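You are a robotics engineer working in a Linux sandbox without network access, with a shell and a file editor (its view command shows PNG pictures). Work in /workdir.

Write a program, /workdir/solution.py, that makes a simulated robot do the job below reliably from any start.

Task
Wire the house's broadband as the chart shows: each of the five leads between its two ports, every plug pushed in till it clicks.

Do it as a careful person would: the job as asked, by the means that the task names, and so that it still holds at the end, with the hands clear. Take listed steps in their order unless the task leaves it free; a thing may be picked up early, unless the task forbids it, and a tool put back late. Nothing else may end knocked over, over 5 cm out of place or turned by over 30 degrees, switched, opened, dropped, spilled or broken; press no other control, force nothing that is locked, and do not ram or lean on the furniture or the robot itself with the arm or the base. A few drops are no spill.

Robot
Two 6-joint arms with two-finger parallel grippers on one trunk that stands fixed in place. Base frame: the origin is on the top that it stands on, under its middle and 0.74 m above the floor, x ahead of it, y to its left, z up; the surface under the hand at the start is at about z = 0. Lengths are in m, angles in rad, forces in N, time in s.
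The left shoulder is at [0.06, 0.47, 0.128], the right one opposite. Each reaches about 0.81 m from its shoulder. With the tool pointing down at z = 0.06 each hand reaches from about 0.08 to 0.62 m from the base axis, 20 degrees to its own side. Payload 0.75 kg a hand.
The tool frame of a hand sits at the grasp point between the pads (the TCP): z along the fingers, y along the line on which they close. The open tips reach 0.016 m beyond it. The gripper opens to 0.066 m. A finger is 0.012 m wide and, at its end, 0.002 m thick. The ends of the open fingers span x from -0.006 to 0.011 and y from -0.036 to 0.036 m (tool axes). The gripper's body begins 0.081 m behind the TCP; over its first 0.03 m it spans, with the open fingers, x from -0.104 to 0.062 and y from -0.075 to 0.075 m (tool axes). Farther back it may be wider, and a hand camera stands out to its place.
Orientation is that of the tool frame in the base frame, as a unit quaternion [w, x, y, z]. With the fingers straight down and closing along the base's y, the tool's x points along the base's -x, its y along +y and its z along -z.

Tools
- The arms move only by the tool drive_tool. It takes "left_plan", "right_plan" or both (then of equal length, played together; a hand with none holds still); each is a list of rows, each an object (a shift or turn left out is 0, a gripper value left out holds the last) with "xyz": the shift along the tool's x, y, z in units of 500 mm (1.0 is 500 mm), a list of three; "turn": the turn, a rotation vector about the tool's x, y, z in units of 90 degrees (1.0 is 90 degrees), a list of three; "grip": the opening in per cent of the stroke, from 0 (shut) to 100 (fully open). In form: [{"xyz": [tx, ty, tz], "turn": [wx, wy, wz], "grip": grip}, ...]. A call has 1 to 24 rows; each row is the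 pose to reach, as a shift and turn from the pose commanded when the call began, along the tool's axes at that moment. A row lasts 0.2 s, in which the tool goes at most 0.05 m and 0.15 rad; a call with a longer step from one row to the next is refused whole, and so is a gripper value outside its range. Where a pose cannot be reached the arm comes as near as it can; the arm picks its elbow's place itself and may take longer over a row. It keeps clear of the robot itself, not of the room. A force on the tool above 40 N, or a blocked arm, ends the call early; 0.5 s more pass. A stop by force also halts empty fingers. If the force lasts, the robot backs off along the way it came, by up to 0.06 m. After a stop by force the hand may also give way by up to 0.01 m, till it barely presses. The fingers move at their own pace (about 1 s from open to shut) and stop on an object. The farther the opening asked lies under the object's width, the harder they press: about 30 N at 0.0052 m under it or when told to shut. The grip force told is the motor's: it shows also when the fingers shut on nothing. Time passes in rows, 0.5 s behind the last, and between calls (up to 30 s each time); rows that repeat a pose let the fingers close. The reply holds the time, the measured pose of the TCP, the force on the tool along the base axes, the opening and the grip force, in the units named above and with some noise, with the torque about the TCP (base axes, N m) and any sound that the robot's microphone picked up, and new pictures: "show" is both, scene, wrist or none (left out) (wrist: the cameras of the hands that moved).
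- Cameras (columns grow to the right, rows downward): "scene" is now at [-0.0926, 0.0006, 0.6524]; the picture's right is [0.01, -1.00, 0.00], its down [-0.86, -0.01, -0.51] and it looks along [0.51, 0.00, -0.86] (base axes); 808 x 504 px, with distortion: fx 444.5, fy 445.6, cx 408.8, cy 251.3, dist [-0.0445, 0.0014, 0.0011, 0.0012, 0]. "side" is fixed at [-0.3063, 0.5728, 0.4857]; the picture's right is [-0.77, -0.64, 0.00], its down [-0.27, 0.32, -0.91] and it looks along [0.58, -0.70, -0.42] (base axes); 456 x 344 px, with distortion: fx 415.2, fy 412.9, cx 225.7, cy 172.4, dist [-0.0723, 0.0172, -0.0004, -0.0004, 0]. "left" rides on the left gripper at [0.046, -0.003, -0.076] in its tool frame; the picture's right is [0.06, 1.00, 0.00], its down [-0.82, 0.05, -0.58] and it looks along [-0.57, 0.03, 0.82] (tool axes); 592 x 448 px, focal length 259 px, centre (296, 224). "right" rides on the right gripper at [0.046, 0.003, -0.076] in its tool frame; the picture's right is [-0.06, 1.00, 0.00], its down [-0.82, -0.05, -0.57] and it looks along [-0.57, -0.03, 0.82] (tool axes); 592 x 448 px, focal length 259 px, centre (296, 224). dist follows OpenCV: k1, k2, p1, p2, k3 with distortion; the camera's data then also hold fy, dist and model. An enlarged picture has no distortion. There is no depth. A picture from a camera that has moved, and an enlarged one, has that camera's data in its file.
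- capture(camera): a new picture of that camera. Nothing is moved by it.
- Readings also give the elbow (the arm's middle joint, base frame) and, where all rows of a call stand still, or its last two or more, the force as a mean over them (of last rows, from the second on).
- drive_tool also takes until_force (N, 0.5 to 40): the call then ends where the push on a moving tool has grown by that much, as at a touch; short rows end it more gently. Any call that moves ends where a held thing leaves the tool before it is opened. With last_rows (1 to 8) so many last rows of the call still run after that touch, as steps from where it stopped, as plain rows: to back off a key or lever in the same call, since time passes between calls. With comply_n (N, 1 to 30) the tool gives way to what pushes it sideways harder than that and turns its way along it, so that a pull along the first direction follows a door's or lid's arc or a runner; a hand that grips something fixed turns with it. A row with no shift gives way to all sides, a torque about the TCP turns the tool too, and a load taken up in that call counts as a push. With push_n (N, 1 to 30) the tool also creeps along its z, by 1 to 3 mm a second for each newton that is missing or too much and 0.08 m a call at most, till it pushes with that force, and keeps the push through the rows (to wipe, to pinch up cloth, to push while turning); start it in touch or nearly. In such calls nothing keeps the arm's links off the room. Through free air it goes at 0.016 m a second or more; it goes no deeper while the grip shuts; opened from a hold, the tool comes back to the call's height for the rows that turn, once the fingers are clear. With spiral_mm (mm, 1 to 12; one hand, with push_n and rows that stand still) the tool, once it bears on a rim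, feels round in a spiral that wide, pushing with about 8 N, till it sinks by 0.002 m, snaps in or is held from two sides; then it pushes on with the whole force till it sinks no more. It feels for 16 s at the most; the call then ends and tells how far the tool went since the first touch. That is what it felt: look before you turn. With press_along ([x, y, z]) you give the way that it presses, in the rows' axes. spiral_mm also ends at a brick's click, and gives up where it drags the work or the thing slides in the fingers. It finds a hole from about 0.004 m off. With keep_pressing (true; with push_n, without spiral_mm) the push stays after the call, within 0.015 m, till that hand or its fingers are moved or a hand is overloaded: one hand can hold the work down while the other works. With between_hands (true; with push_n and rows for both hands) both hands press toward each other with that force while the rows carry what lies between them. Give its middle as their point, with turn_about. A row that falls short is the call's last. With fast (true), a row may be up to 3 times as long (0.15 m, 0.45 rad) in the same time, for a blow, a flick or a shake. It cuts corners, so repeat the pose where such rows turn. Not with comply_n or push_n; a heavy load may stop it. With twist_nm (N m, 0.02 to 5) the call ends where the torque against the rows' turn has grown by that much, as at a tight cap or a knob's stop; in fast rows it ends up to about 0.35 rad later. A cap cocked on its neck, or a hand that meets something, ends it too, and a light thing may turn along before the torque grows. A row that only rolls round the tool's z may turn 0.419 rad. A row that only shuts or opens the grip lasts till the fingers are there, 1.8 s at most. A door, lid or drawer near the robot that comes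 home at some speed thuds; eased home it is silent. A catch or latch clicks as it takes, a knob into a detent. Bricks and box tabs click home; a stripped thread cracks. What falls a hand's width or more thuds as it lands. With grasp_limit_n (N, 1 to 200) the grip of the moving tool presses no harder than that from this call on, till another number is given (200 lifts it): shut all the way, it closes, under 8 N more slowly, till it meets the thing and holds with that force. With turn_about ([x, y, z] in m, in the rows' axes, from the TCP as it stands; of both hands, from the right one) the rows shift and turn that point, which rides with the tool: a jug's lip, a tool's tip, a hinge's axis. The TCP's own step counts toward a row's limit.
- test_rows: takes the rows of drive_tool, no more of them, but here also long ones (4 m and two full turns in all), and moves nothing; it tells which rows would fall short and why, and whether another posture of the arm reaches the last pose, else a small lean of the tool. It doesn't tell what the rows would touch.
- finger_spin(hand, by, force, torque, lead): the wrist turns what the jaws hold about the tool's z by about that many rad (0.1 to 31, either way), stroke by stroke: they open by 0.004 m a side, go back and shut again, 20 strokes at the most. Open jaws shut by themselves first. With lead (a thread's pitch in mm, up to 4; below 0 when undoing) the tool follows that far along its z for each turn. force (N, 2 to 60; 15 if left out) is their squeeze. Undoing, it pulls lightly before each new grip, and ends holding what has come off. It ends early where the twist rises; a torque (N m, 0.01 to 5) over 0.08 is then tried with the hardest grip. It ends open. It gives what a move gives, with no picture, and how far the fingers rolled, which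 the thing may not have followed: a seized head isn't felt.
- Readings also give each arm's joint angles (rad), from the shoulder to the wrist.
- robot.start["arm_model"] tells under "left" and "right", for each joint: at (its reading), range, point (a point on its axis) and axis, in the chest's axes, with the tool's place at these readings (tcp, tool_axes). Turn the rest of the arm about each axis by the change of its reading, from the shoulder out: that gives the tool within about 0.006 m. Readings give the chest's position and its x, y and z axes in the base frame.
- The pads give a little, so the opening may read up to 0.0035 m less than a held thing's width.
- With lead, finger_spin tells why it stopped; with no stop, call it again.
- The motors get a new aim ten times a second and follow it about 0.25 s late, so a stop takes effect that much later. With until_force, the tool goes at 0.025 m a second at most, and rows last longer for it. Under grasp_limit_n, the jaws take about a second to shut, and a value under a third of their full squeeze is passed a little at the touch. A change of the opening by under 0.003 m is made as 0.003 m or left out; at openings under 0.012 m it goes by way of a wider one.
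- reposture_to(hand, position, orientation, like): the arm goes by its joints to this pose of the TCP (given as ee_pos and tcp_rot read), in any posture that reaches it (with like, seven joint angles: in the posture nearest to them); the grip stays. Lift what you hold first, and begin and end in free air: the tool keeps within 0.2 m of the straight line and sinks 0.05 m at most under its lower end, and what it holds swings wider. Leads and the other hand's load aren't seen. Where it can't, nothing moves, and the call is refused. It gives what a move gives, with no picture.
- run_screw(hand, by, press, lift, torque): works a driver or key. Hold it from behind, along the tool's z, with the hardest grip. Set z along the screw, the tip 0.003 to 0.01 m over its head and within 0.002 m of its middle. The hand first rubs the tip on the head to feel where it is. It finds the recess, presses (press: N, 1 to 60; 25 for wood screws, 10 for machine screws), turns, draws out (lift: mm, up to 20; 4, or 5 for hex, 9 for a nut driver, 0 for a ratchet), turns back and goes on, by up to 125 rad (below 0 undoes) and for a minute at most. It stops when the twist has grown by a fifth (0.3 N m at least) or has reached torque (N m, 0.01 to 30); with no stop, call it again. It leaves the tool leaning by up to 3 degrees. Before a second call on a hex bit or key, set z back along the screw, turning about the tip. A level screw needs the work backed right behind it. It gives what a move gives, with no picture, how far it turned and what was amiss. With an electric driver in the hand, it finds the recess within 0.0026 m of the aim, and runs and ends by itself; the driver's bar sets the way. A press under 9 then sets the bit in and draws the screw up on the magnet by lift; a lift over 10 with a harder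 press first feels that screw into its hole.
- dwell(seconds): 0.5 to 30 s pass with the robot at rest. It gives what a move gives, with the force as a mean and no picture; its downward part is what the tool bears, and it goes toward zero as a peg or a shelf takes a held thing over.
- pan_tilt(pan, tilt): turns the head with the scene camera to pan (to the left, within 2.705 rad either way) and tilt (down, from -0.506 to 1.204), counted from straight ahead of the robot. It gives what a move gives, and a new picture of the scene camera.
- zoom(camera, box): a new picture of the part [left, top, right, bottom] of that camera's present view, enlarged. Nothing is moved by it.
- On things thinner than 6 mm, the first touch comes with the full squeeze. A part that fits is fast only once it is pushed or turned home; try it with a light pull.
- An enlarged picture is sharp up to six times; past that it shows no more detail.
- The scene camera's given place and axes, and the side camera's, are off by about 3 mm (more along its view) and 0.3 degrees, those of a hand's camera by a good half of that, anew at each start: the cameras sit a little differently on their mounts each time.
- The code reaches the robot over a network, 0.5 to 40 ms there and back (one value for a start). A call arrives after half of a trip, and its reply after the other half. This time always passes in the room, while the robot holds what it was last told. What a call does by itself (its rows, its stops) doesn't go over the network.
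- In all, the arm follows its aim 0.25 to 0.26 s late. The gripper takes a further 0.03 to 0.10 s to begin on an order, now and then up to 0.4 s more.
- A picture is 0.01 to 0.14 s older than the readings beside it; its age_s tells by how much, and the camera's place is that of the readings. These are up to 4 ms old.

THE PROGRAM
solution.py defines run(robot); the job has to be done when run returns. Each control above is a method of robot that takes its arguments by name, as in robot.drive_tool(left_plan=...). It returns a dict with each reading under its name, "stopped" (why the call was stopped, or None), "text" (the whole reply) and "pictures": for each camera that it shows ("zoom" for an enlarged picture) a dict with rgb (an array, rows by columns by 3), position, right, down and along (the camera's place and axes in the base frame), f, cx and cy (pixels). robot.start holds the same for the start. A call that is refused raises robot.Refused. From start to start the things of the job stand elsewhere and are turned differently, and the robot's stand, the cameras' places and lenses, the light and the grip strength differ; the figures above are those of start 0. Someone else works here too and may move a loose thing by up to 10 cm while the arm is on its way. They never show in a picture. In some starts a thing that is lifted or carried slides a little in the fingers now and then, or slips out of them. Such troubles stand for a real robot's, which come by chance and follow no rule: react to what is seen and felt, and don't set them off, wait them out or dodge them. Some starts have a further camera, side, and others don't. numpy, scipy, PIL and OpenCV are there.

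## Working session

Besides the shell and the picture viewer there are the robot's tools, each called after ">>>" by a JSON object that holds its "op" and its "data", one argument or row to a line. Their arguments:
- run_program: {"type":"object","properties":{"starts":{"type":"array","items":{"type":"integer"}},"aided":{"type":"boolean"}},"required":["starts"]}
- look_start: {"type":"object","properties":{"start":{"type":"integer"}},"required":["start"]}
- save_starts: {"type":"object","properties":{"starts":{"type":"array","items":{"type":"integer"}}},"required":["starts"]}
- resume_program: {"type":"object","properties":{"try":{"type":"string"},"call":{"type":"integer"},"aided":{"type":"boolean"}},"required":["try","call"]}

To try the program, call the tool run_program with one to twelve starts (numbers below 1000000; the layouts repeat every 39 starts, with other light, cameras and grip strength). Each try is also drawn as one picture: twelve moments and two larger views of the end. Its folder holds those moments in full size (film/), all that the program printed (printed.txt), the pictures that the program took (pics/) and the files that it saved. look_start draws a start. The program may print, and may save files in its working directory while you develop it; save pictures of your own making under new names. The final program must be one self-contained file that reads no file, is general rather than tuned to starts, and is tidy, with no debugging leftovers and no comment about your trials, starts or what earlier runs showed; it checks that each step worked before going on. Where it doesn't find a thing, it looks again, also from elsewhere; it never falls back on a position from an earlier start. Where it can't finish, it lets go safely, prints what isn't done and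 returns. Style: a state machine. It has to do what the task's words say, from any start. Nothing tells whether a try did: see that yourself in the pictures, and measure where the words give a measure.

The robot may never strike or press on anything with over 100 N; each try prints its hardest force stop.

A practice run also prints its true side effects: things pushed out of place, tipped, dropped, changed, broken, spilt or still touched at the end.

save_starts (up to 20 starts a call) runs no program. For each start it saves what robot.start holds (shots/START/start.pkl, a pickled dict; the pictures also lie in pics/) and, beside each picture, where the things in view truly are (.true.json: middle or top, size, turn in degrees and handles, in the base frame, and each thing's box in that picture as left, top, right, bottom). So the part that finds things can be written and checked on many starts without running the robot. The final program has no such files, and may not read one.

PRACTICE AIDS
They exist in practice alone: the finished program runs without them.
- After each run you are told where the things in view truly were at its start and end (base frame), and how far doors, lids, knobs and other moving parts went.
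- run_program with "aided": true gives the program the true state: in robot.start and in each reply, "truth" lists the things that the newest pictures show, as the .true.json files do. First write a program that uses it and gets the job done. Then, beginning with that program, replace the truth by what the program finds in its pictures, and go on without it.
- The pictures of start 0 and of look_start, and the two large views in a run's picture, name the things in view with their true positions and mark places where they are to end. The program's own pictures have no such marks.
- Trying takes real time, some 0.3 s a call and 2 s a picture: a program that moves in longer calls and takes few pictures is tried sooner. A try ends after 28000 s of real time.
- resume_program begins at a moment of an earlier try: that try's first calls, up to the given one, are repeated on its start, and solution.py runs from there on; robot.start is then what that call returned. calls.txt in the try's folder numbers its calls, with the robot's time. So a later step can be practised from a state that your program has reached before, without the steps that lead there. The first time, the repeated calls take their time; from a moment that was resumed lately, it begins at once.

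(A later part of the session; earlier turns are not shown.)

View /workdir/runs/082_start1024/film.png

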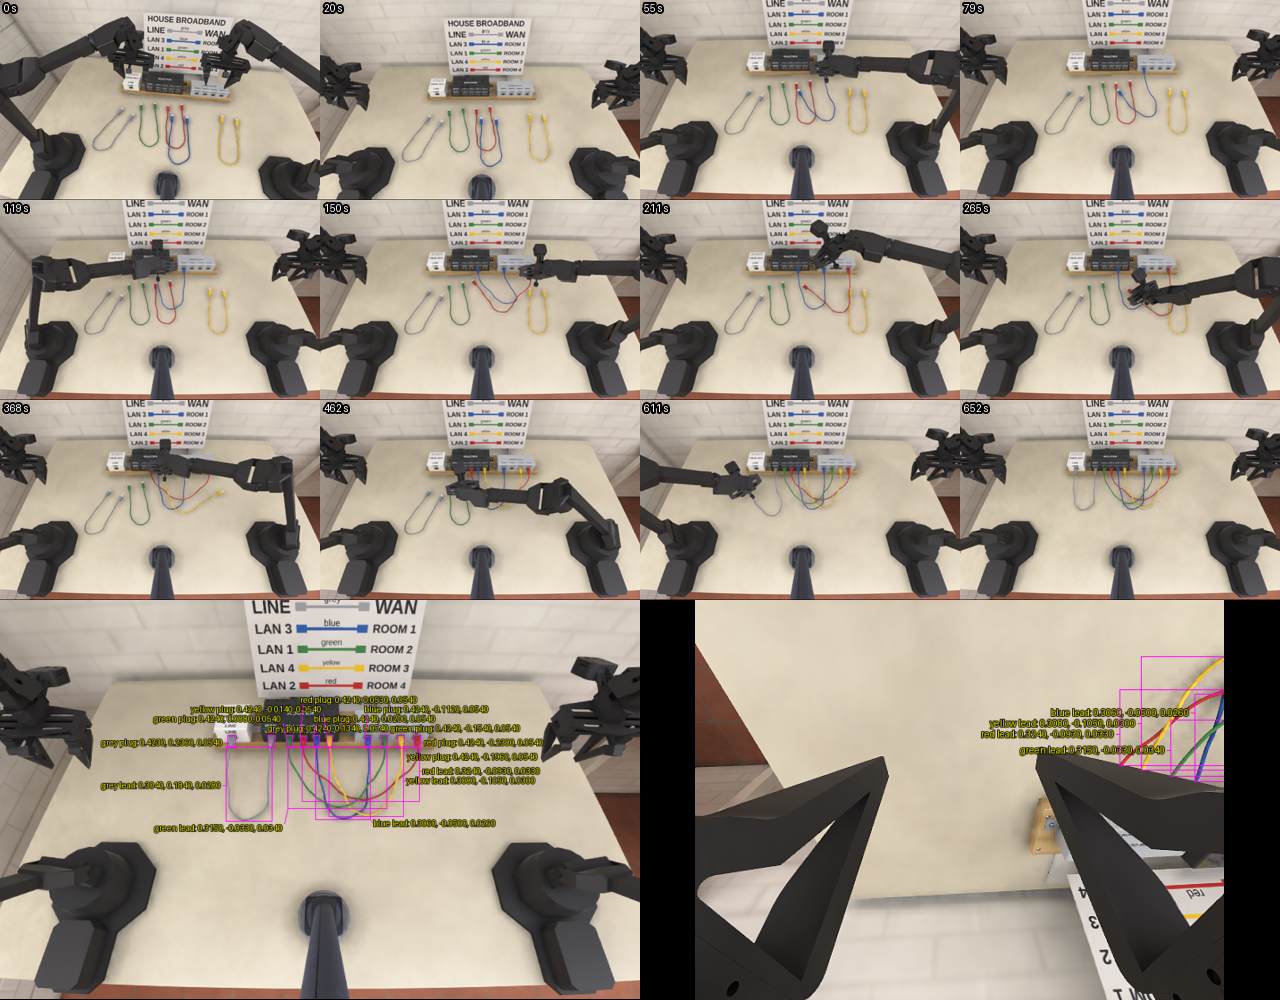

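>>> {"op": "run_program", "data": {
  "starts": [1034,1035,1036,1037,1038,1039,1040,1041,1042,1043]
}}

```text
start 1034: the program ran to its end; ended at 1065 s after 622 calls; force stops 0; side effects: none; picture: runs/083_start1034/film.png
truly, at the start (base frame, m): grey lead middle [0.273, 0.423, 0.003]; grey plug middle [0.402, 0.436, 0.006], turned -101.0 degrees; grey plug middle [0.389, 0.365, 0.006], turned -101.0 degrees; blue lead middle [0.175, -0.01, 0.003]; blue plug middle [0.302, -0.038, 0.006], turned -118.0 degrees; blue plug middle [0.268, -0.101, 0.006], turned -118.0 degrees; green lead middle [0.259, 0.316, 0.003]; green plug middle [0.388, 0.302, 0.006], turned -113.0 degrees; green plug middle [0.36, 0.235, 0.006], turned -113.0 degrees; yellow lead middle [0.23, -0.153, 0.003]; yellow plug middle [0.359, -0.163, 0.006], turned -110.0 degrees; yellow plug middle [0.334, -0.231, 0.006], turned -111.0 degrees; red lead middle [0.227, 0.166, 0.003]; red plug middle [0.354, 0.191, 0.006], turned -95.0 degrees; red plug middle [0.347, 0.119, 0.006], turned -95.0 degrees; wiring chart middle [0.646, 0.0, 0.173], turned -88.0 degrees
truly, at the end (base frame, m): grey lead middle [0.304, 0.232, 0.028]; grey plug middle [0.424, 0.285, 0.054], turned -90.0 degrees; grey plug middle [0.424, 0.184, 0.054], turned -90.0 degrees; blue lead middle [0.305, 0.003, 0.027]; blue plug middle [0.424, 0.07, 0.054], turned -90.0 degrees; blue plug middle [0.423, -0.062, 0.054], turned -91.0 degrees; green lead middle [0.314, 0.016, 0.035]; green plug middle [0.423, 0.138, 0.054], turned -90.0 degrees; green plug middle [0.424, -0.104, 0.054], turned -90.0 degrees; yellow lead middle [0.307, -0.055, 0.029]; yellow plug middle [0.424, 0.036,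 0.054], turned -89.0 degrees; yellow plug middle [0.423, -0.145, 0.054], turned -92.0 degrees; red lead middle [0.327, -0.042, 0.028]; red plug middle [0.424, 0.104, 0.054], turned -90.0 degrees; red plug middle [0.424, -0.188, 0.054], turned -91.0 degrees
hover: the hand cannot get at the grey lead
hover: the hand cannot get at the grey lead
hover: the hand cannot get at the grey lead
hover: the hand cannot get at the grey lead
hover: the hand cannot get at the grey lead
hover: the hand cannot get at the grey lead
hover: the hand cannot get at the grey lead
hover: the hand cannot get at the grey lead
hover: the grey lead is not where it was seen
hover: the grey lead is not where it was seen

start 1035: the program ran to its end; ended at 689 s after 403 calls; force stops 0; side effects: none; picture: runs/083_start1035/film.png
truly, at the start (base frame, m): grey lead middle [0.285, 0.267, 0.003]; grey plug middle [0.376, 0.359, 0.006], turned -61.0 degrees; grey plug middle [0.411, 0.297, 0.006], turned -61.0 degrees; blue lead middle [0.235, -0.154, 0.003]; blue plug middle [0.36, -0.123, 0.006], turned -92.0 degrees; blue plug middle [0.357, -0.195, 0.006], turned -92.0 degrees; green lead middle [0.266, 0.118, 0.004]; green plug middle [0.386, 0.172, 0.006], turned -81.0 degrees; green plug middle [0.392, 0.102, 0.007], turned -79.0 degrees; yellow lead middle [0.226, -0.282, 0.003]; yellow plug middle [0.354, -0.261, 0.006], turned -97.0 degrees; yellow plug middle [0.345, -0.333, 0.006], turned -97.0 degrees; red lead middle [0.314, 0.022, 0.004]; red plug middle [0.44, -0.007, 0.006], turned -119.0 degrees; red plug middle [0.406, -0.07, 0.006], turned -120.0 degrees; wiring chart middle [0.696, 0.006, 0.173], turned -91.0 degrees
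truly, at the end (base frame, m): grey lead middle [0.353, 0.184, 0.028]; grey plug middle [0.474, 0.235, 0.054], turned -90.0 degrees; grey plug middle [0.473, 0.134, 0.054], turned -90.0 degrees; blue lead middle [0.355, -0.045, 0.028]; blue plug middle [0.474, 0.02, 0.054], turned -90.0 degrees; blue plug middle [0.474, -0.112, 0.054], turned -90.0 degrees; green lead middle [0.366, -0.032, 0.028]; green plug middle [0.474, 0.088, 0.054], turned -90.0 degrees; green plug middle [0.474, -0.154, 0.054], turned -91.0 degrees; yellow lead middle [0.358, -0.105, 0.03]; yellow plug middle [0.474, -0.014, 0.054], turned -89.0 degrees; yellow plug middle [0.474, -0.196, 0.054], turned -89.0 degrees; red lead middle [0.377, -0.092, 0.028]; red plug middle [0.474, 0.054, 0.054], turned -89.0 degrees; red plug middle [0.475, -0.238, 0.054], turned -90.0 degrees

start 1036: the program ran to its end; ended at 846 s after 483 calls; force stops 0; side effects: none; picture: runs/083_start1036/film.png
truly, at the start (base frame, m): grey lead middle [0.189, 0.192, 0.003]; grey plug middle [0.312, 0.233, 0.006], turned -87.0 degrees; grey plug middle [0.315, 0.162, 0.006], turned -87.0 degrees; blue lead middle [0.177, -0.288, 0.006]; blue plug middle [0.29, -0.225, 0.006], turned -82.0 degrees; blue plug middle [0.303, -0.296, 0.006], turned -81.0 degrees; green lead middle [0.188, 0.001, 0.003]; green plug middle [0.306, 0.055, 0.006], turned -82.0 degrees; green plug middle [0.316, -0.017, 0.006], turned -82.0 degrees; yellow lead middle [0.099, -0.222, 0.004]; yellow plug middle [0.225, -0.245, 0.007], turned -118.0 degrees; yellow plug middle [0.195, -0.311, 0.006], turned -117.0 degrees; red lead middle [0.16, -0.157, 0.004]; red plug middle [0.272, -0.094, 0.006],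 turned -77.0 degrees; red plug middle [0.289, -0.163, 0.006], turned -76.0 degrees; wiring chart middle [0.591, -0.126, 0.173], turned -92.0 degrees
truly, at the end (base frame, m): grey lead middle [0.254, 0.085, 0.029]; grey plug middle [0.374, 0.135, 0.054], turned -90.0 degrees; grey plug middle [0.374, 0.034, 0.054], turned -90.0 degrees; blue lead middle [0.264, -0.161, 0.03]; blue plug middle [0.374, -0.08, 0.054], turned -90.0 degrees; blue plug middle [0.374, -0.212, 0.054], turned -90.0 degrees; green lead middle [0.266, -0.137, 0.027]; green plug middle [0.374, -0.012, 0.054], turned -89.0 degrees; green plug middle [0.374, -0.253, 0.054], turned -92.0 degrees; yellow lead middle [0.272, -0.179, 0.032]; yellow plug middle [0.374, -0.114, 0.054], turned -90.0 degrees; yellow plug middle [0.375, -0.296, 0.054], turned -90.0 degrees; red lead middle [0.275, -0.188, 0.03]; red plug middle [0.374, -0.046, 0.054], turned -89.0 degrees; red plug middle [0.374, -0.337, 0.054], turned -92.0 degrees
lift: the plug has slid too far in the fingers

start 1037: the program ran to its end; ended at 575 s after 336 calls; force stops 0; side effects: none; picture: runs/083_start1037/film.png
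truly, at the start (base frame, m): grey lead middle [0.203, 0.266, 0.003]; grey plug middle [0.33, 0.238, 0.006], turned -119.0 degrees; grey plug middle [0.295, 0.175, 0.006], turned -119.0 degrees; blue lead middle [0.311, -0.171, 0.003]; blue plug middle [0.434, -0.131, 0.006], turned -88.0 degrees; blue plug middle [0.436, -0.203, 0.006], turned -88.0 degrees; green lead middle [0.265, 0.137, 0.003]; green plug middle [0.393, 0.099, 0.006], turned -128.0 degrees; green plug middle [0.348, 0.042, 0.006], turned -128.0 degrees; yellow lead middle [0.269, -0.392, 0.003]; yellow plug middle [0.342, -0.285, 0.006], turned -50.0 degrees; yellow plug middle [0.388, -0.34, 0.006], turned -50.0 degrees; red lead middle [0.298, 0.011, 0.003]; red plug middle [0.427, -0.012, 0.006], turned -118.0 degrees; red plug middle [0.393, -0.076, 0.006], turned -118.0 degrees; wiring chart middle [0.686, -0.039, 0.173], turned -89.0 degrees
truly, at the end (base frame, m): grey lead middle [0.354, 0.132, 0.029]; grey plug middle [0.474, 0.185, 0.054], turned -90.0 degrees; grey plug middle [0.474, 0.084, 0.054], turned -90.0 degrees; blue lead middle [0.356, -0.1, 0.026]; blue plug middle [0.474, -0.03, 0.054], turned -89.0 degrees; blue plug middle [0.474, -0.162, 0.054], turned -90.0 degrees; green lead middle [0.365, -0.088, 0.034]; green plug middle [0.473, 0.038, 0.054], turned -90.0 degrees; green plug middle [0.474, -0.204, 0.054], turned -90.0 degrees; yellow lead middle [0.358, -0.156, 0.03]; yellow plug middle [0.474, -0.064, 0.054], turned -90.0 degrees; yellow plug middle [0.474, -0.246, 0.054], turned -90.0 degrees; red lead middle [0.374, -0.145, 0.033]; red plug middle [0.474, 0.003, 0.054], turned -88.0 degrees; red plug middle [0.474, -0.288, 0.054], turned -91.0 degrees

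start 1038: the program ran to its end; ended at 761 s after 439 calls; force stops 0; side effects: none; picture: runs/083_start1038/film.png
truly, at the start (base frame, m): grey lead middle [0.082, 0.285, 0.003]; grey plug middle [0.202, 0.334, 0.006], turned -84.0 degrees; grey plug middle [0.209, 0.262, 0.006], turned -84.0 degrees; blue lead middle [0.121, -0.118, 0.004]; blue plug middle [0.225, -0.047, 0.006], turned -76.0 degrees; blue plug middle [0.255, -0.114, 0.006], turned -71.0 degrees; green lead middle [0.06, 0.111, 0.004]; green plug middle [0.179, 0.152, 0.006], turned -91.0 degrees; green plug middle [0.19, 0.065, 0.006], turned -96.0 degrees; yellow lead middle [0.081, -0.184, 0.004]; yellow plug middle [0.207, -0.209, 0.007], turned -117.0 degrees; yellow plug middle [0.174, -0.275, 0.006], turned -118.0 degrees; red lead middle [0.146, 0.163, 0.003]; red plug middle [0.279, 0.168, 0.006], turned -104.0 degrees; red plug middle [0.254, 0.1, 0.006], turned -101.0 degrees; wiring chart middle [0.535, 0.029, 0.173], turned -89.0 degrees
truly, at the end (base frame, m): grey lead middle [0.204, 0.232, 0.029]; grey plug middle [0.324, 0.285, 0.054], turned -90.0 degrees; grey plug middle [0.324, 0.184, 0.054], turned -90.0 degrees; blue lead middle [0.206, 0.001, 0.027]; blue plug middle [0.324, 0.07, 0.054], turned -90.0 degrees; blue plug middle [0.324, -0.062, 0.054], turned -90.0 degrees; green lead middle [0.219, 0.004, 0.035]; green plug middle [0.324, 0.138, 0.054], turned -89.0 degrees; green plug middle [0.324, -0.104, 0.054], turned -91.0 degrees; yellow lead middle [0.207, -0.055, 0.029]; yellow plug middle [0.324, 0.036, 0.054], turned -89.0 degrees; yellow plug middle [0.324, -0.146, 0.054], turned -91.0 degrees; red lead middle [0.228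, -0.037, 0.028]; red plug middle [0.324, 0.104, 0.054], turned -90.0 degrees; red plug middle [0.324, -0.188, 0.054], turned -91.0 degrees

start 1039: the program ran to its end; ended at 556 s after 332 calls; force stops 0; side effects: none; picture: runs/083_start1039/film.png
truly, at the start (base frame, m): grey lead middle [0.085, 0.241, 0.003]; grey plug middle [0.211, 0.272, 0.006], turned -92.0 degrees; grey plug middle [0.208, 0.2, 0.006], turned -92.0 degrees; blue lead middle [0.176, -0.164, 0.003]; blue plug middle [0.269, -0.08, 0.006], turned -58.0 degrees; blue plug middle [0.307, -0.141, 0.006], turned -58.0 degrees; green lead middle [0.188, 0.103, 0.003]; green plug middle [0.3, 0.153, 0.006], turned -74.0 degrees; green plug middle [0.32, 0.084, 0.006], turned -74.0 degrees; yellow lead middle [0.072, -0.27, 0.003]; yellow plug middle [0.189, -0.215, 0.006], turned -81.0 degrees; yellow plug middle [0.2, -0.286, 0.006], turned -81.0 degrees; red lead middle [0.15, -0.018, 0.003]; red plug middle [0.253, 0.061, 0.006], turned -69.0 degrees; red plug middle [0.279, -0.006, 0.006], turned -69.0 degrees; wiring chart middle [0.588, -0.009, 0.173], turned -88.0 degrees
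truly, at the end (base frame, m): grey lead middle [0.254, 0.182, 0.028]; grey plug middle [0.374, 0.235, 0.054], turned -90.0 degrees; grey plug middle [0.374, 0.134, 0.054], turned -90.0 degrees; blue lead middle [0.259, -0.025, 0.029]; blue plug middle [0.374, 0.02, 0.054], turned -90.0 degrees; blue plug middle [0.374, -0.112, 0.054], turned -90.0 degrees; green lead middle [0.267, -0.03, 0.029]; green plug middle [0.374, 0.088, 0.054], turned -90.0 degrees; green plug middle [0.374, -0.154, 0.054], turned -91.0 degrees; yellow lead middle [0.259, -0.101, 0.028]; yellow plug middle [0.374, -0.014, 0.054], turned -90.0 degrees; yellow plug middle [0.374, -0.196, 0.054], turned -90.0 degrees; red lead middle [0.275, -0.09, 0.03]; red plug middle [0.374, 0.054, 0.054], turned -89.0 degrees; red plug middle [0.373, -0.237, 0.054], turned -92.0 degrees

start 1040: the program ran to its end; ended at 738 s after 425 calls; force stops 0; side effects: none; picture: runs/083_start1040/film.png
truly, at the start (base frame, m): grey lead middle [0.247, 0.274, 0.003]; grey plug middle [0.359, 0.339, 0.006], turned -76.0 degrees; grey plug middle [0.376, 0.269, 0.006], turned -76.0 degrees; blue lead middle [0.274, -0.176, 0.004]; blue plug middle [0.368, -0.09, 0.006], turned -64.0 degrees; blue plug middle [0.403, -0.152, 0.006], turned -66.0 degrees; green lead middle [0.191, 0.104, 0.003]; green plug middle [0.297, 0.178, 0.006], turned -71.0 degrees; green plug middle [0.32, 0.11, 0.006], turned -71.0 degrees; yellow lead middle [0.188, -0.213, 0.003]; yellow plug middle [0.33, -0.236, 0.007], turned -120.0 degrees; yellow plug middle [0.221, -0.357, 0.006], turned -154.0 degrees; red lead middle [0.27, -0.006, 0.003]; red plug middle [0.392, 0.036, 0.006], turned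 -87.0 degrees; red plug middle [0.396, -0.036, 0.006], turned -87.0 degrees; wiring chart middle [0.646, -0.074, 0.173], turned -90.0 degrees
truly, at the end (base frame, m): grey lead middle [0.304, 0.182, 0.029]; grey plug middle [0.424, 0.235, 0.054], turned -90.0 degrees; grey plug middle [0.424, 0.134, 0.054], turned -90.0 degrees; blue lead middle [0.306, -0.044, 0.024]; blue plug middle [0.423, 0.02, 0.054], turned -89.0 degrees; blue plug middle [0.424, -0.112, 0.054], turned -90.0 degrees; green lead middle [0.314, -0.033, 0.033]; green plug middle [0.424, 0.088, 0.054], turned -91.0 degrees; green plug middle [0.424, -0.154, 0.054], turned -91.0 degrees; yellow lead middle [0.308, -0.105, 0.028]; yellow plug middle [0.424, -0.014, 0.054], turned -89.0 degrees; yellow plug middle [0.424, -0.196, 0.054], turned -91.0 degrees; red lead middle [0.324, -0.093, 0.034]; red plug middle [0.424, 0.054, 0.054], turned -89.0 degrees; red plug middle [0.424, -0.238, 0.054], turned -91.0 degrees
grasp: the fingers did not close on the lead alone

start 1041: the program ran to its end; ended at 858 s after 493 calls; force stops 0; side effects: none; picture: runs/083_start1041/film.png
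truly, at the start (base frame, m): grey lead middle [0.263, 0.307, 0.003]; grey plug middle [0.39, 0.331, 0.006], turned -95.0 degrees; grey plug middle [0.384, 0.259, 0.006], turned -95.0 degrees; blue lead middle [0.228, -0.13, 0.004]; blue plug middle [0.358, -0.155, 0.006], turned 87.0 degrees; blue plug middle [0.314, -0.184, 0.008], turned 43.0 degrees; green lead middle [0.195, 0.059, 0.003]; green plug middle [0.286, 0.155, 0.006], turned -58.0 degrees; green plug middle [0.316, 0.091, 0.007], turned -60.0 degrees; yellow lead middle [0.159, -0.203, 0.003]; yellow plug middle [0.288, -0.21, 0.006], turned -109.0 degrees; yellow plug middle [0.264, -0.278, 0.006], turned -109.0 degrees; red lead middle [0.253, 0.033, 0.004]; red plug middle [0.381, 0.046, 0.006], turned -100.0 degrees; red plug middle [0.369, -0.024, 0.006], turned -100.0 degrees; wiring chart middle [0.644, -0.01, 0.173], turned -90.0 degrees
truly, at the end (base frame, m): grey lead middle [0.304, 0.184, 0.028]; grey plug middle [0.424, 0.235, 0.054], turned -91.0 degrees; grey plug middle [0.424, 0.134, 0.054], turned -91.0 degrees; blue lead middle [0.306, -0.046, 0.026]; blue plug middle [0.424, 0.02, 0.054], turned -90.0 degrees; blue plug middle [0.424, -0.112, 0.054], turned -90.0 degrees; green lead middle [0.313, -0.033, 0.034]; green plug middle [0.424, 0.088, 0.054], turned -89.0 degrees; green plug middle [0.423, -0.154, 0.054], turned -90.0 degrees; yellow lead middle [0.308, -0.105, 0.03]; yellow plug middle [0.424, -0.014, 0.054], turned -89.0 degrees; yellow plug middle [0.424, -0.196, 0.054], turned -90.0 degrees; red lead middle [0.324, -0.091, 0.034]; red plug middle [0.424, 0.054, 0.054], turned -89.0 degrees; red plug middle [0.423, -0.237, 0.054], turned -92.0 degrees

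start 1042: the program ran to its end; ended at 605 s after 354 calls; force stops 0; side effects: none; picture: runs/083_start1042/film.png
truly, at the start (base frame, m): grey lead middle [0.257, 0.298, 0.003]; grey plug middle [0.385, 0.285, 0.006], turned -112.0 degrees; grey plug middle [0.358, 0.218, 0.006], turned -112.0 degrees; blue lead middle [0.215, 0.028, 0.004]; blue plug middle [0.338, -0.011, 0.007], turned -124.0 degrees; blue plug middle [0.297, -0.072, 0.006], turned -123.0 degrees; green lead middle [0.229, 0.075, 0.005]; green plug middle [0.331, 0.148, 0.006], turned -75.0 degrees; green plug middle [0.361, 0.081, 0.006], turned -70.0 degrees; yellow lead middle [0.308, -0.198, 0.003]; yellow plug middle [0.423, -0.139, 0.006], turned -79.0 degrees; yellow plug middle [0.437, -0.209, 0.006], turned -79.0 degrees; red lead middle [0.313, 0.053, 0.003]; red plug middle [0.428, 0.114, 0.006], turned -78.0 degrees; red plug middle [0.443, 0.044, 0.006], turned -78.0 degrees; wiring chart middle [0.69, 0.072, 0.173], turned -88.0 degrees
truly, at the end (base frame, m): grey lead middle [0.353, 0.183, 0.028]; grey plug middle [0.473, 0.235, 0.054], turned -90.0 degrees; grey plug middle [0.474, 0.134, 0.054], turned -90.0 degrees; blue lead middle [0.374, -0.074, 0.038]; blue plug middle [0.473, 0.019, 0.054], turned -88.0 degrees; blue plug middle [0.474, -0.112, 0.054], turned -90.0 degrees; green lead middle [0.364, -0.032, 0.04]; green plug middle [0.474, 0.088, 0.054], turned -90.0 degrees; green plug middle [0.474, -0.154, 0.054], turned -91.0 degrees; yellow lead middle [0.359, -0.116, 0.029]; yellow plug middle [0.474, -0.014, 0.054], turned -89.0 degrees; yellow plug middle [0.474, -0.196, 0.054], turned -90.0 degrees; red lead middle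 [0.372, -0.091, 0.047]; red plug middle [0.474, 0.054, 0.054], turned -89.0 degrees; red plug middle [0.475, -0.238, 0.054], turned -90.0 degrees

start 1043: the program ran to its end; ended at 635 s after 386 calls; force stops 0; side effects: none; picture: runs/083_start1043/film.png
truly, at the start (base frame, m): grey lead middle [0.264, 0.344, 0.003]; grey plug middle [0.389, 0.311, 0.006], turned -121.0 degrees; grey plug middle [0.352, 0.249, 0.006], turned -121.0 degrees; blue lead middle [0.228, -0.179, 0.003]; blue plug middle [0.316, -0.084, 0.006], turned -55.0 degrees; blue plug middle [0.353, -0.146, 0.006], turned -60.0 degrees; green lead middle [0.241, 0.039, 0.003]; green plug middle [0.319, 0.142, 0.006], turned -53.0 degrees; green plug middle [0.362, 0.085, 0.006], turned -53.0 degrees; yellow lead middle [0.206, -0.313, 0.003]; yellow plug middle [0.322, -0.255, 0.006], turned -79.0 degrees; yellow plug middle [0.335, -0.326, 0.006], turned -79.0 degrees; red lead middle [0.262, -0.07, 0.003]; red plug middle [0.369, 0.002, 0.006], turned -72.0 degrees; red plug middle [0.392, -0.067, 0.006], turned -71.0 degrees; wiring chart middle [0.643, -0.054, 0.173], turned -92.0 degrees
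truly, at the end (base frame, m): grey lead middle [0.304, 0.183, 0.029]; grey plug middle [0.424, 0.236, 0.054], turned -91.0 degrees; grey plug middle [0.424, 0.134, 0.054], turned -90.0 degrees; blue lead middle [0.306, -0.046, 0.025]; blue plug middle [0.424, 0.02, 0.054], turned -90.0 degrees; blue plug middle [0.424, -0.112, 0.054], turned -90.0 degrees; green lead middle [0.315, -0.033, 0.031]; green plug middle [0.424, 0.088, 0.054], turned -90.0 degrees; green plug middle [0.424, -0.154, 0.054], turned -91.0 degrees; yellow lead middle [0.308, -0.103, 0.031]; yellow plug middle [0.424, -0.014, 0.054], turned -90.0 degrees; yellow plug middle [0.425, -0.196, 0.054], turned -90.0 degrees; red lead middle [0.324, -0.092, 0.034]; red plug middle [0.424, 0.054, 0.054], turned -88.0 degrees; red plug middle [0.424, -0.238, 0.054], turned -91.0 degrees
grasp: the fingers did not close on the lead alone
```

View /workdir/runs/083_start1034/film.png

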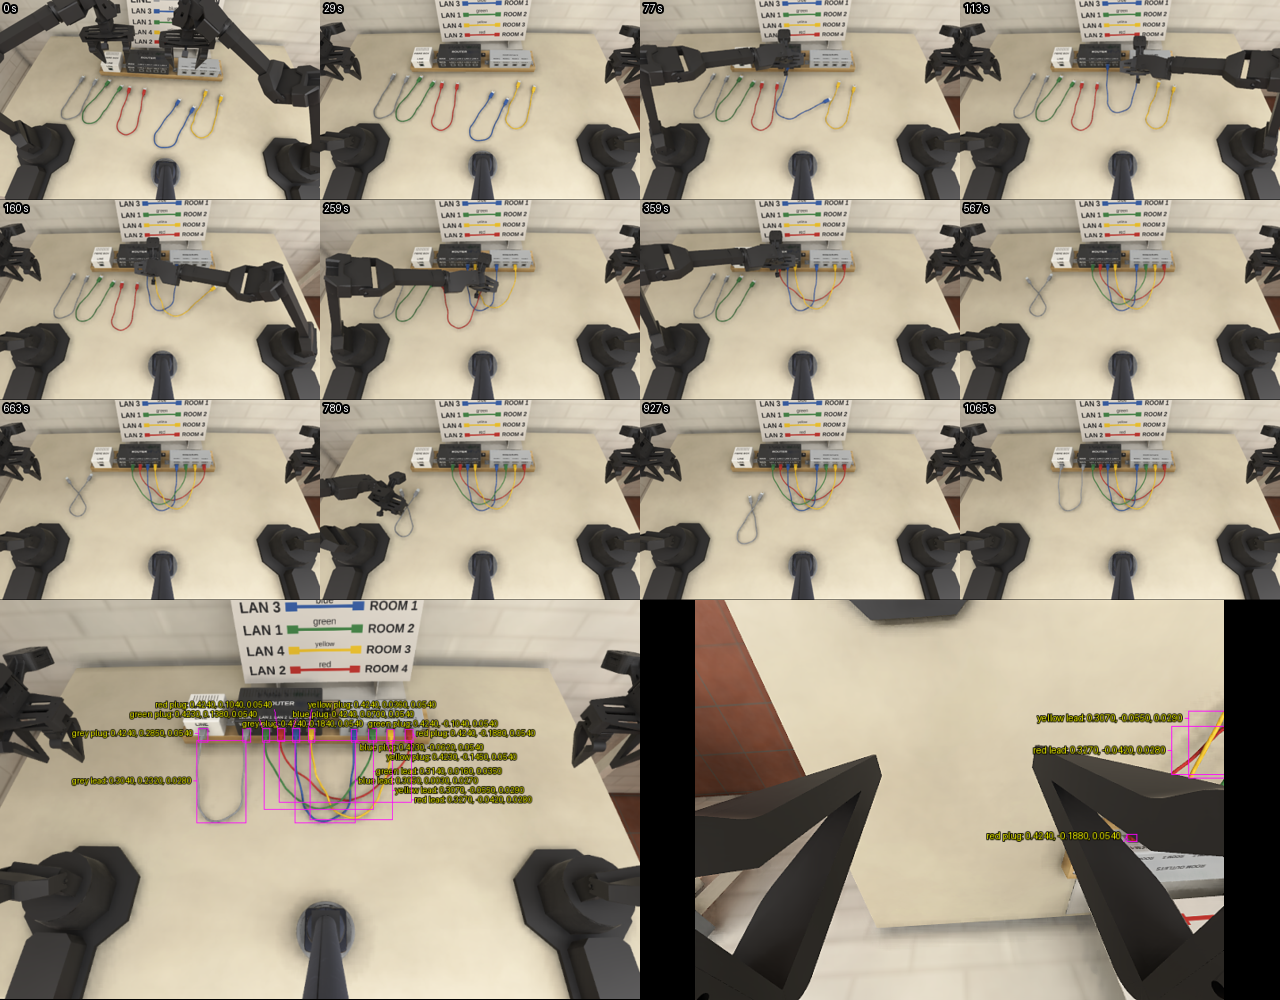

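```bash
cd /workdir && ls src && wc -l src/*.py && grep -n "cannot get at" -B60 -A30 src/*job*.py | sed -n 1,220p
```

```text
a_geom.py
b_board.py
c_plug.py
d_chart.py
d_survey.py
e_arm.py
f_plan.py
g_job.py
   213 src/a_geom.py
   104 src/b_board.py
   225 src/c_plug.py
    66 src/d_chart.py
   170 src/d_survey.py
   277 src/e_arm.py
   442 src/f_plan.py
   420 src/g_job.py
  1917 total
102-        """Looks at the table and the ports, and chooses the next errand."""
103-        plan, self.step = self.plan, None
104-        self.rounds, self.troubles = self.rounds + 1, 0
105-        for pan, tilt in HEAD_POSES:
106-            self.head.turn(pan, tilt)
107-            table = plan.table = None  # its maps are large
108-            table = Survey([self.head.zoom(grid(self.board[0, 3] - [0.42, 0], ys, [0, PORT_HEIGHT]))
109-                            for ys in ([-0.52, 0.03], [-0.03, 0.52])], self.board)
110-            for colour, ports in plan.chart.items():
111-                for port in plan.wired & set(ports):
112-                    if table.shows_plug(colour, port_pose(self.board, port)) < 0.1:
113-                        print(f"survey: the {colour} plug has come out of {port}")
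114-                        plan.wired.remove(port)
115-            if len(plan.wired) == len(PORTS):
116-                trace("survey", survey=table)
117-                return None
118-            if self.rounds > MOST_ROUNDS:
119-                raise Trouble("too many tries")
120-            self.step = plan.next_step(table)
121-            if self.step:
122-                self.arm = self.step.arm
123-                trace("step", self.step.end.colour, self.step.end.port, self.arm.side, self.step.errand + "hook" * bool(self.step.end.hook), self.step.behind)
124-                return self.hover
125-        raise Trouble("no loose end of a lead was found within reach")
126-
127-    # Taking a lead
128-
129-    def see_spot(self, reach, heights):
130-        """Looks for what the step takes, within reach of where it is expected, and corrects its pose.
131-        It may lie higher by these heights, along the line on which the head camera saw it.
132-        Tells whether a plug's contacts face the hand."""
133-        arm, step, colour = self.arm, self.step, self.step.end.colour
134-        seen_ahead = step.behind * (step.behind <= SLEEVE_END)
135-        expected = ahead(step.spot, seen_ahead)
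136-        view, hidden = arm.look(move(expected, GRASPED), 3.2)
137-        arm.white = np.median(view.rgb[hidden < 0.5], 0)
138-        tones = Tones(view, arm.white, (inv(view.T) @ expected)[2, 3], hidden)
139-        ray, found = (self.head.view.T - expected)[:3, 3], []
140-        for height in heights:
141-            T = inv(view.T) @ pose(ray * height / ray[2]) @ expected
142-            if step.behind > SLEEVE_END:
143-                (score, T), contacts = find_cord(tones, T, colour, reach), True
144-                trace("cord", score, difference(expected, view.T @ T), view=view)
145-            else:
146-                score, fit, contacts = find_lying(tones, T, colour, reach)
147-                trace("plug", score, contacts, fit.share(), difference(expected, view.T @ fit.T), view=view, fits=[fit])
148-                score, T = ((score + fit.share()) / 2 + 0.2 * contacts) * (fit.share() > 0.5), fit.T
149-            found.append((score, contacts, view.T @ T))
150-            if contacts and score > (0.72 if step.behind > SLEEVE_END else 0.95):
151-                break
152-        score, contacts, spot = max(found, key=lambda entry: entry[0])
153-        if score < (0.45 if step.behind > SLEEVE_END else 0.6):
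154-            raise Trouble(f"the {colour} lead is not where it was seen")
155-        if spot[2, 3] < -3 * MM:
156-            ray = (view.T - spot)[:3, 3]
157-            spot = pose(ray * (CORD_RADIUS - spot[2, 3]) / ray[2]) @ spot
158-        spots = [righted(ahead(spot, -seen_ahead), share) for share in (1, 0.6, 0.3, 0)]
159-        fit_for_hand = [T for T in spots if self.plan.hand_is_clear(T @ step.grasp)
160-                        and arm.ease(T @ step.grasp, behind_tool(T @ step.grasp, HOVER)) > 0.1]
161-        if not fit_for_hand and norm((spots[-1] - step.spot)[:3, 3]) > 0.012:
162:            raise Trouble(f"the hand cannot get at the {colour} lead")
163-        step.spot = (fit_for_hand + spots[-1:])[0]
164-        return contacts
165-
166-    def hover(self):
167-        """Looks at the lead from above. A plug that is the wrong way up is laid anew, for its cord to turn it back."""
168-        step = self.step
169-        far = behind_tool(step.spot @ step.grasp, HOVER)
170-        self.arm.go(above(far, 0.04), far, opening=0.044)
171-        self.upright = self.see_spot(0.02, [0, 0.015, 0.03, 0.045])
172-        if not self.upright and step.errand == "wire":
173-            step.errand = "lay"
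174-            self.plan.overturned[step.end.colour] += 1
175-            trace("overturned")
176-        return self.descend
177-
178-    def descend(self):
179-        """The fingers go down shut, so that no cord above gets between them, and open just over what they take."""
180-        arm, step = self.arm, self.step
181-        arm.go(behind_tool(step.spot @ step.grasp, HOVER), opening=0.002)
182-        arm.settle(behind_tool(step.spot @ step.grasp, 0.021), 4 * MM, pace=0.012)
183-        arm.grip(0.026)
184-        self.see_spot(0.008, [0])
185-        if step.behind:
186-            step.spot = above(step.spot, max(3 * MM - step.spot[2, 3], -5 * MM))
187-        return self.straddle
188-
189-    def straddle(self):
190-        """The open fingers go down on both sides of the lead."""
191-        arm, step = self.arm, self.step
192-        opening, halts = (0.015, [(15, 1.6), (4, 5), (0, 9)]) if step.behind else (0.021, [(15, 1.6), (0, 2.2)])
```

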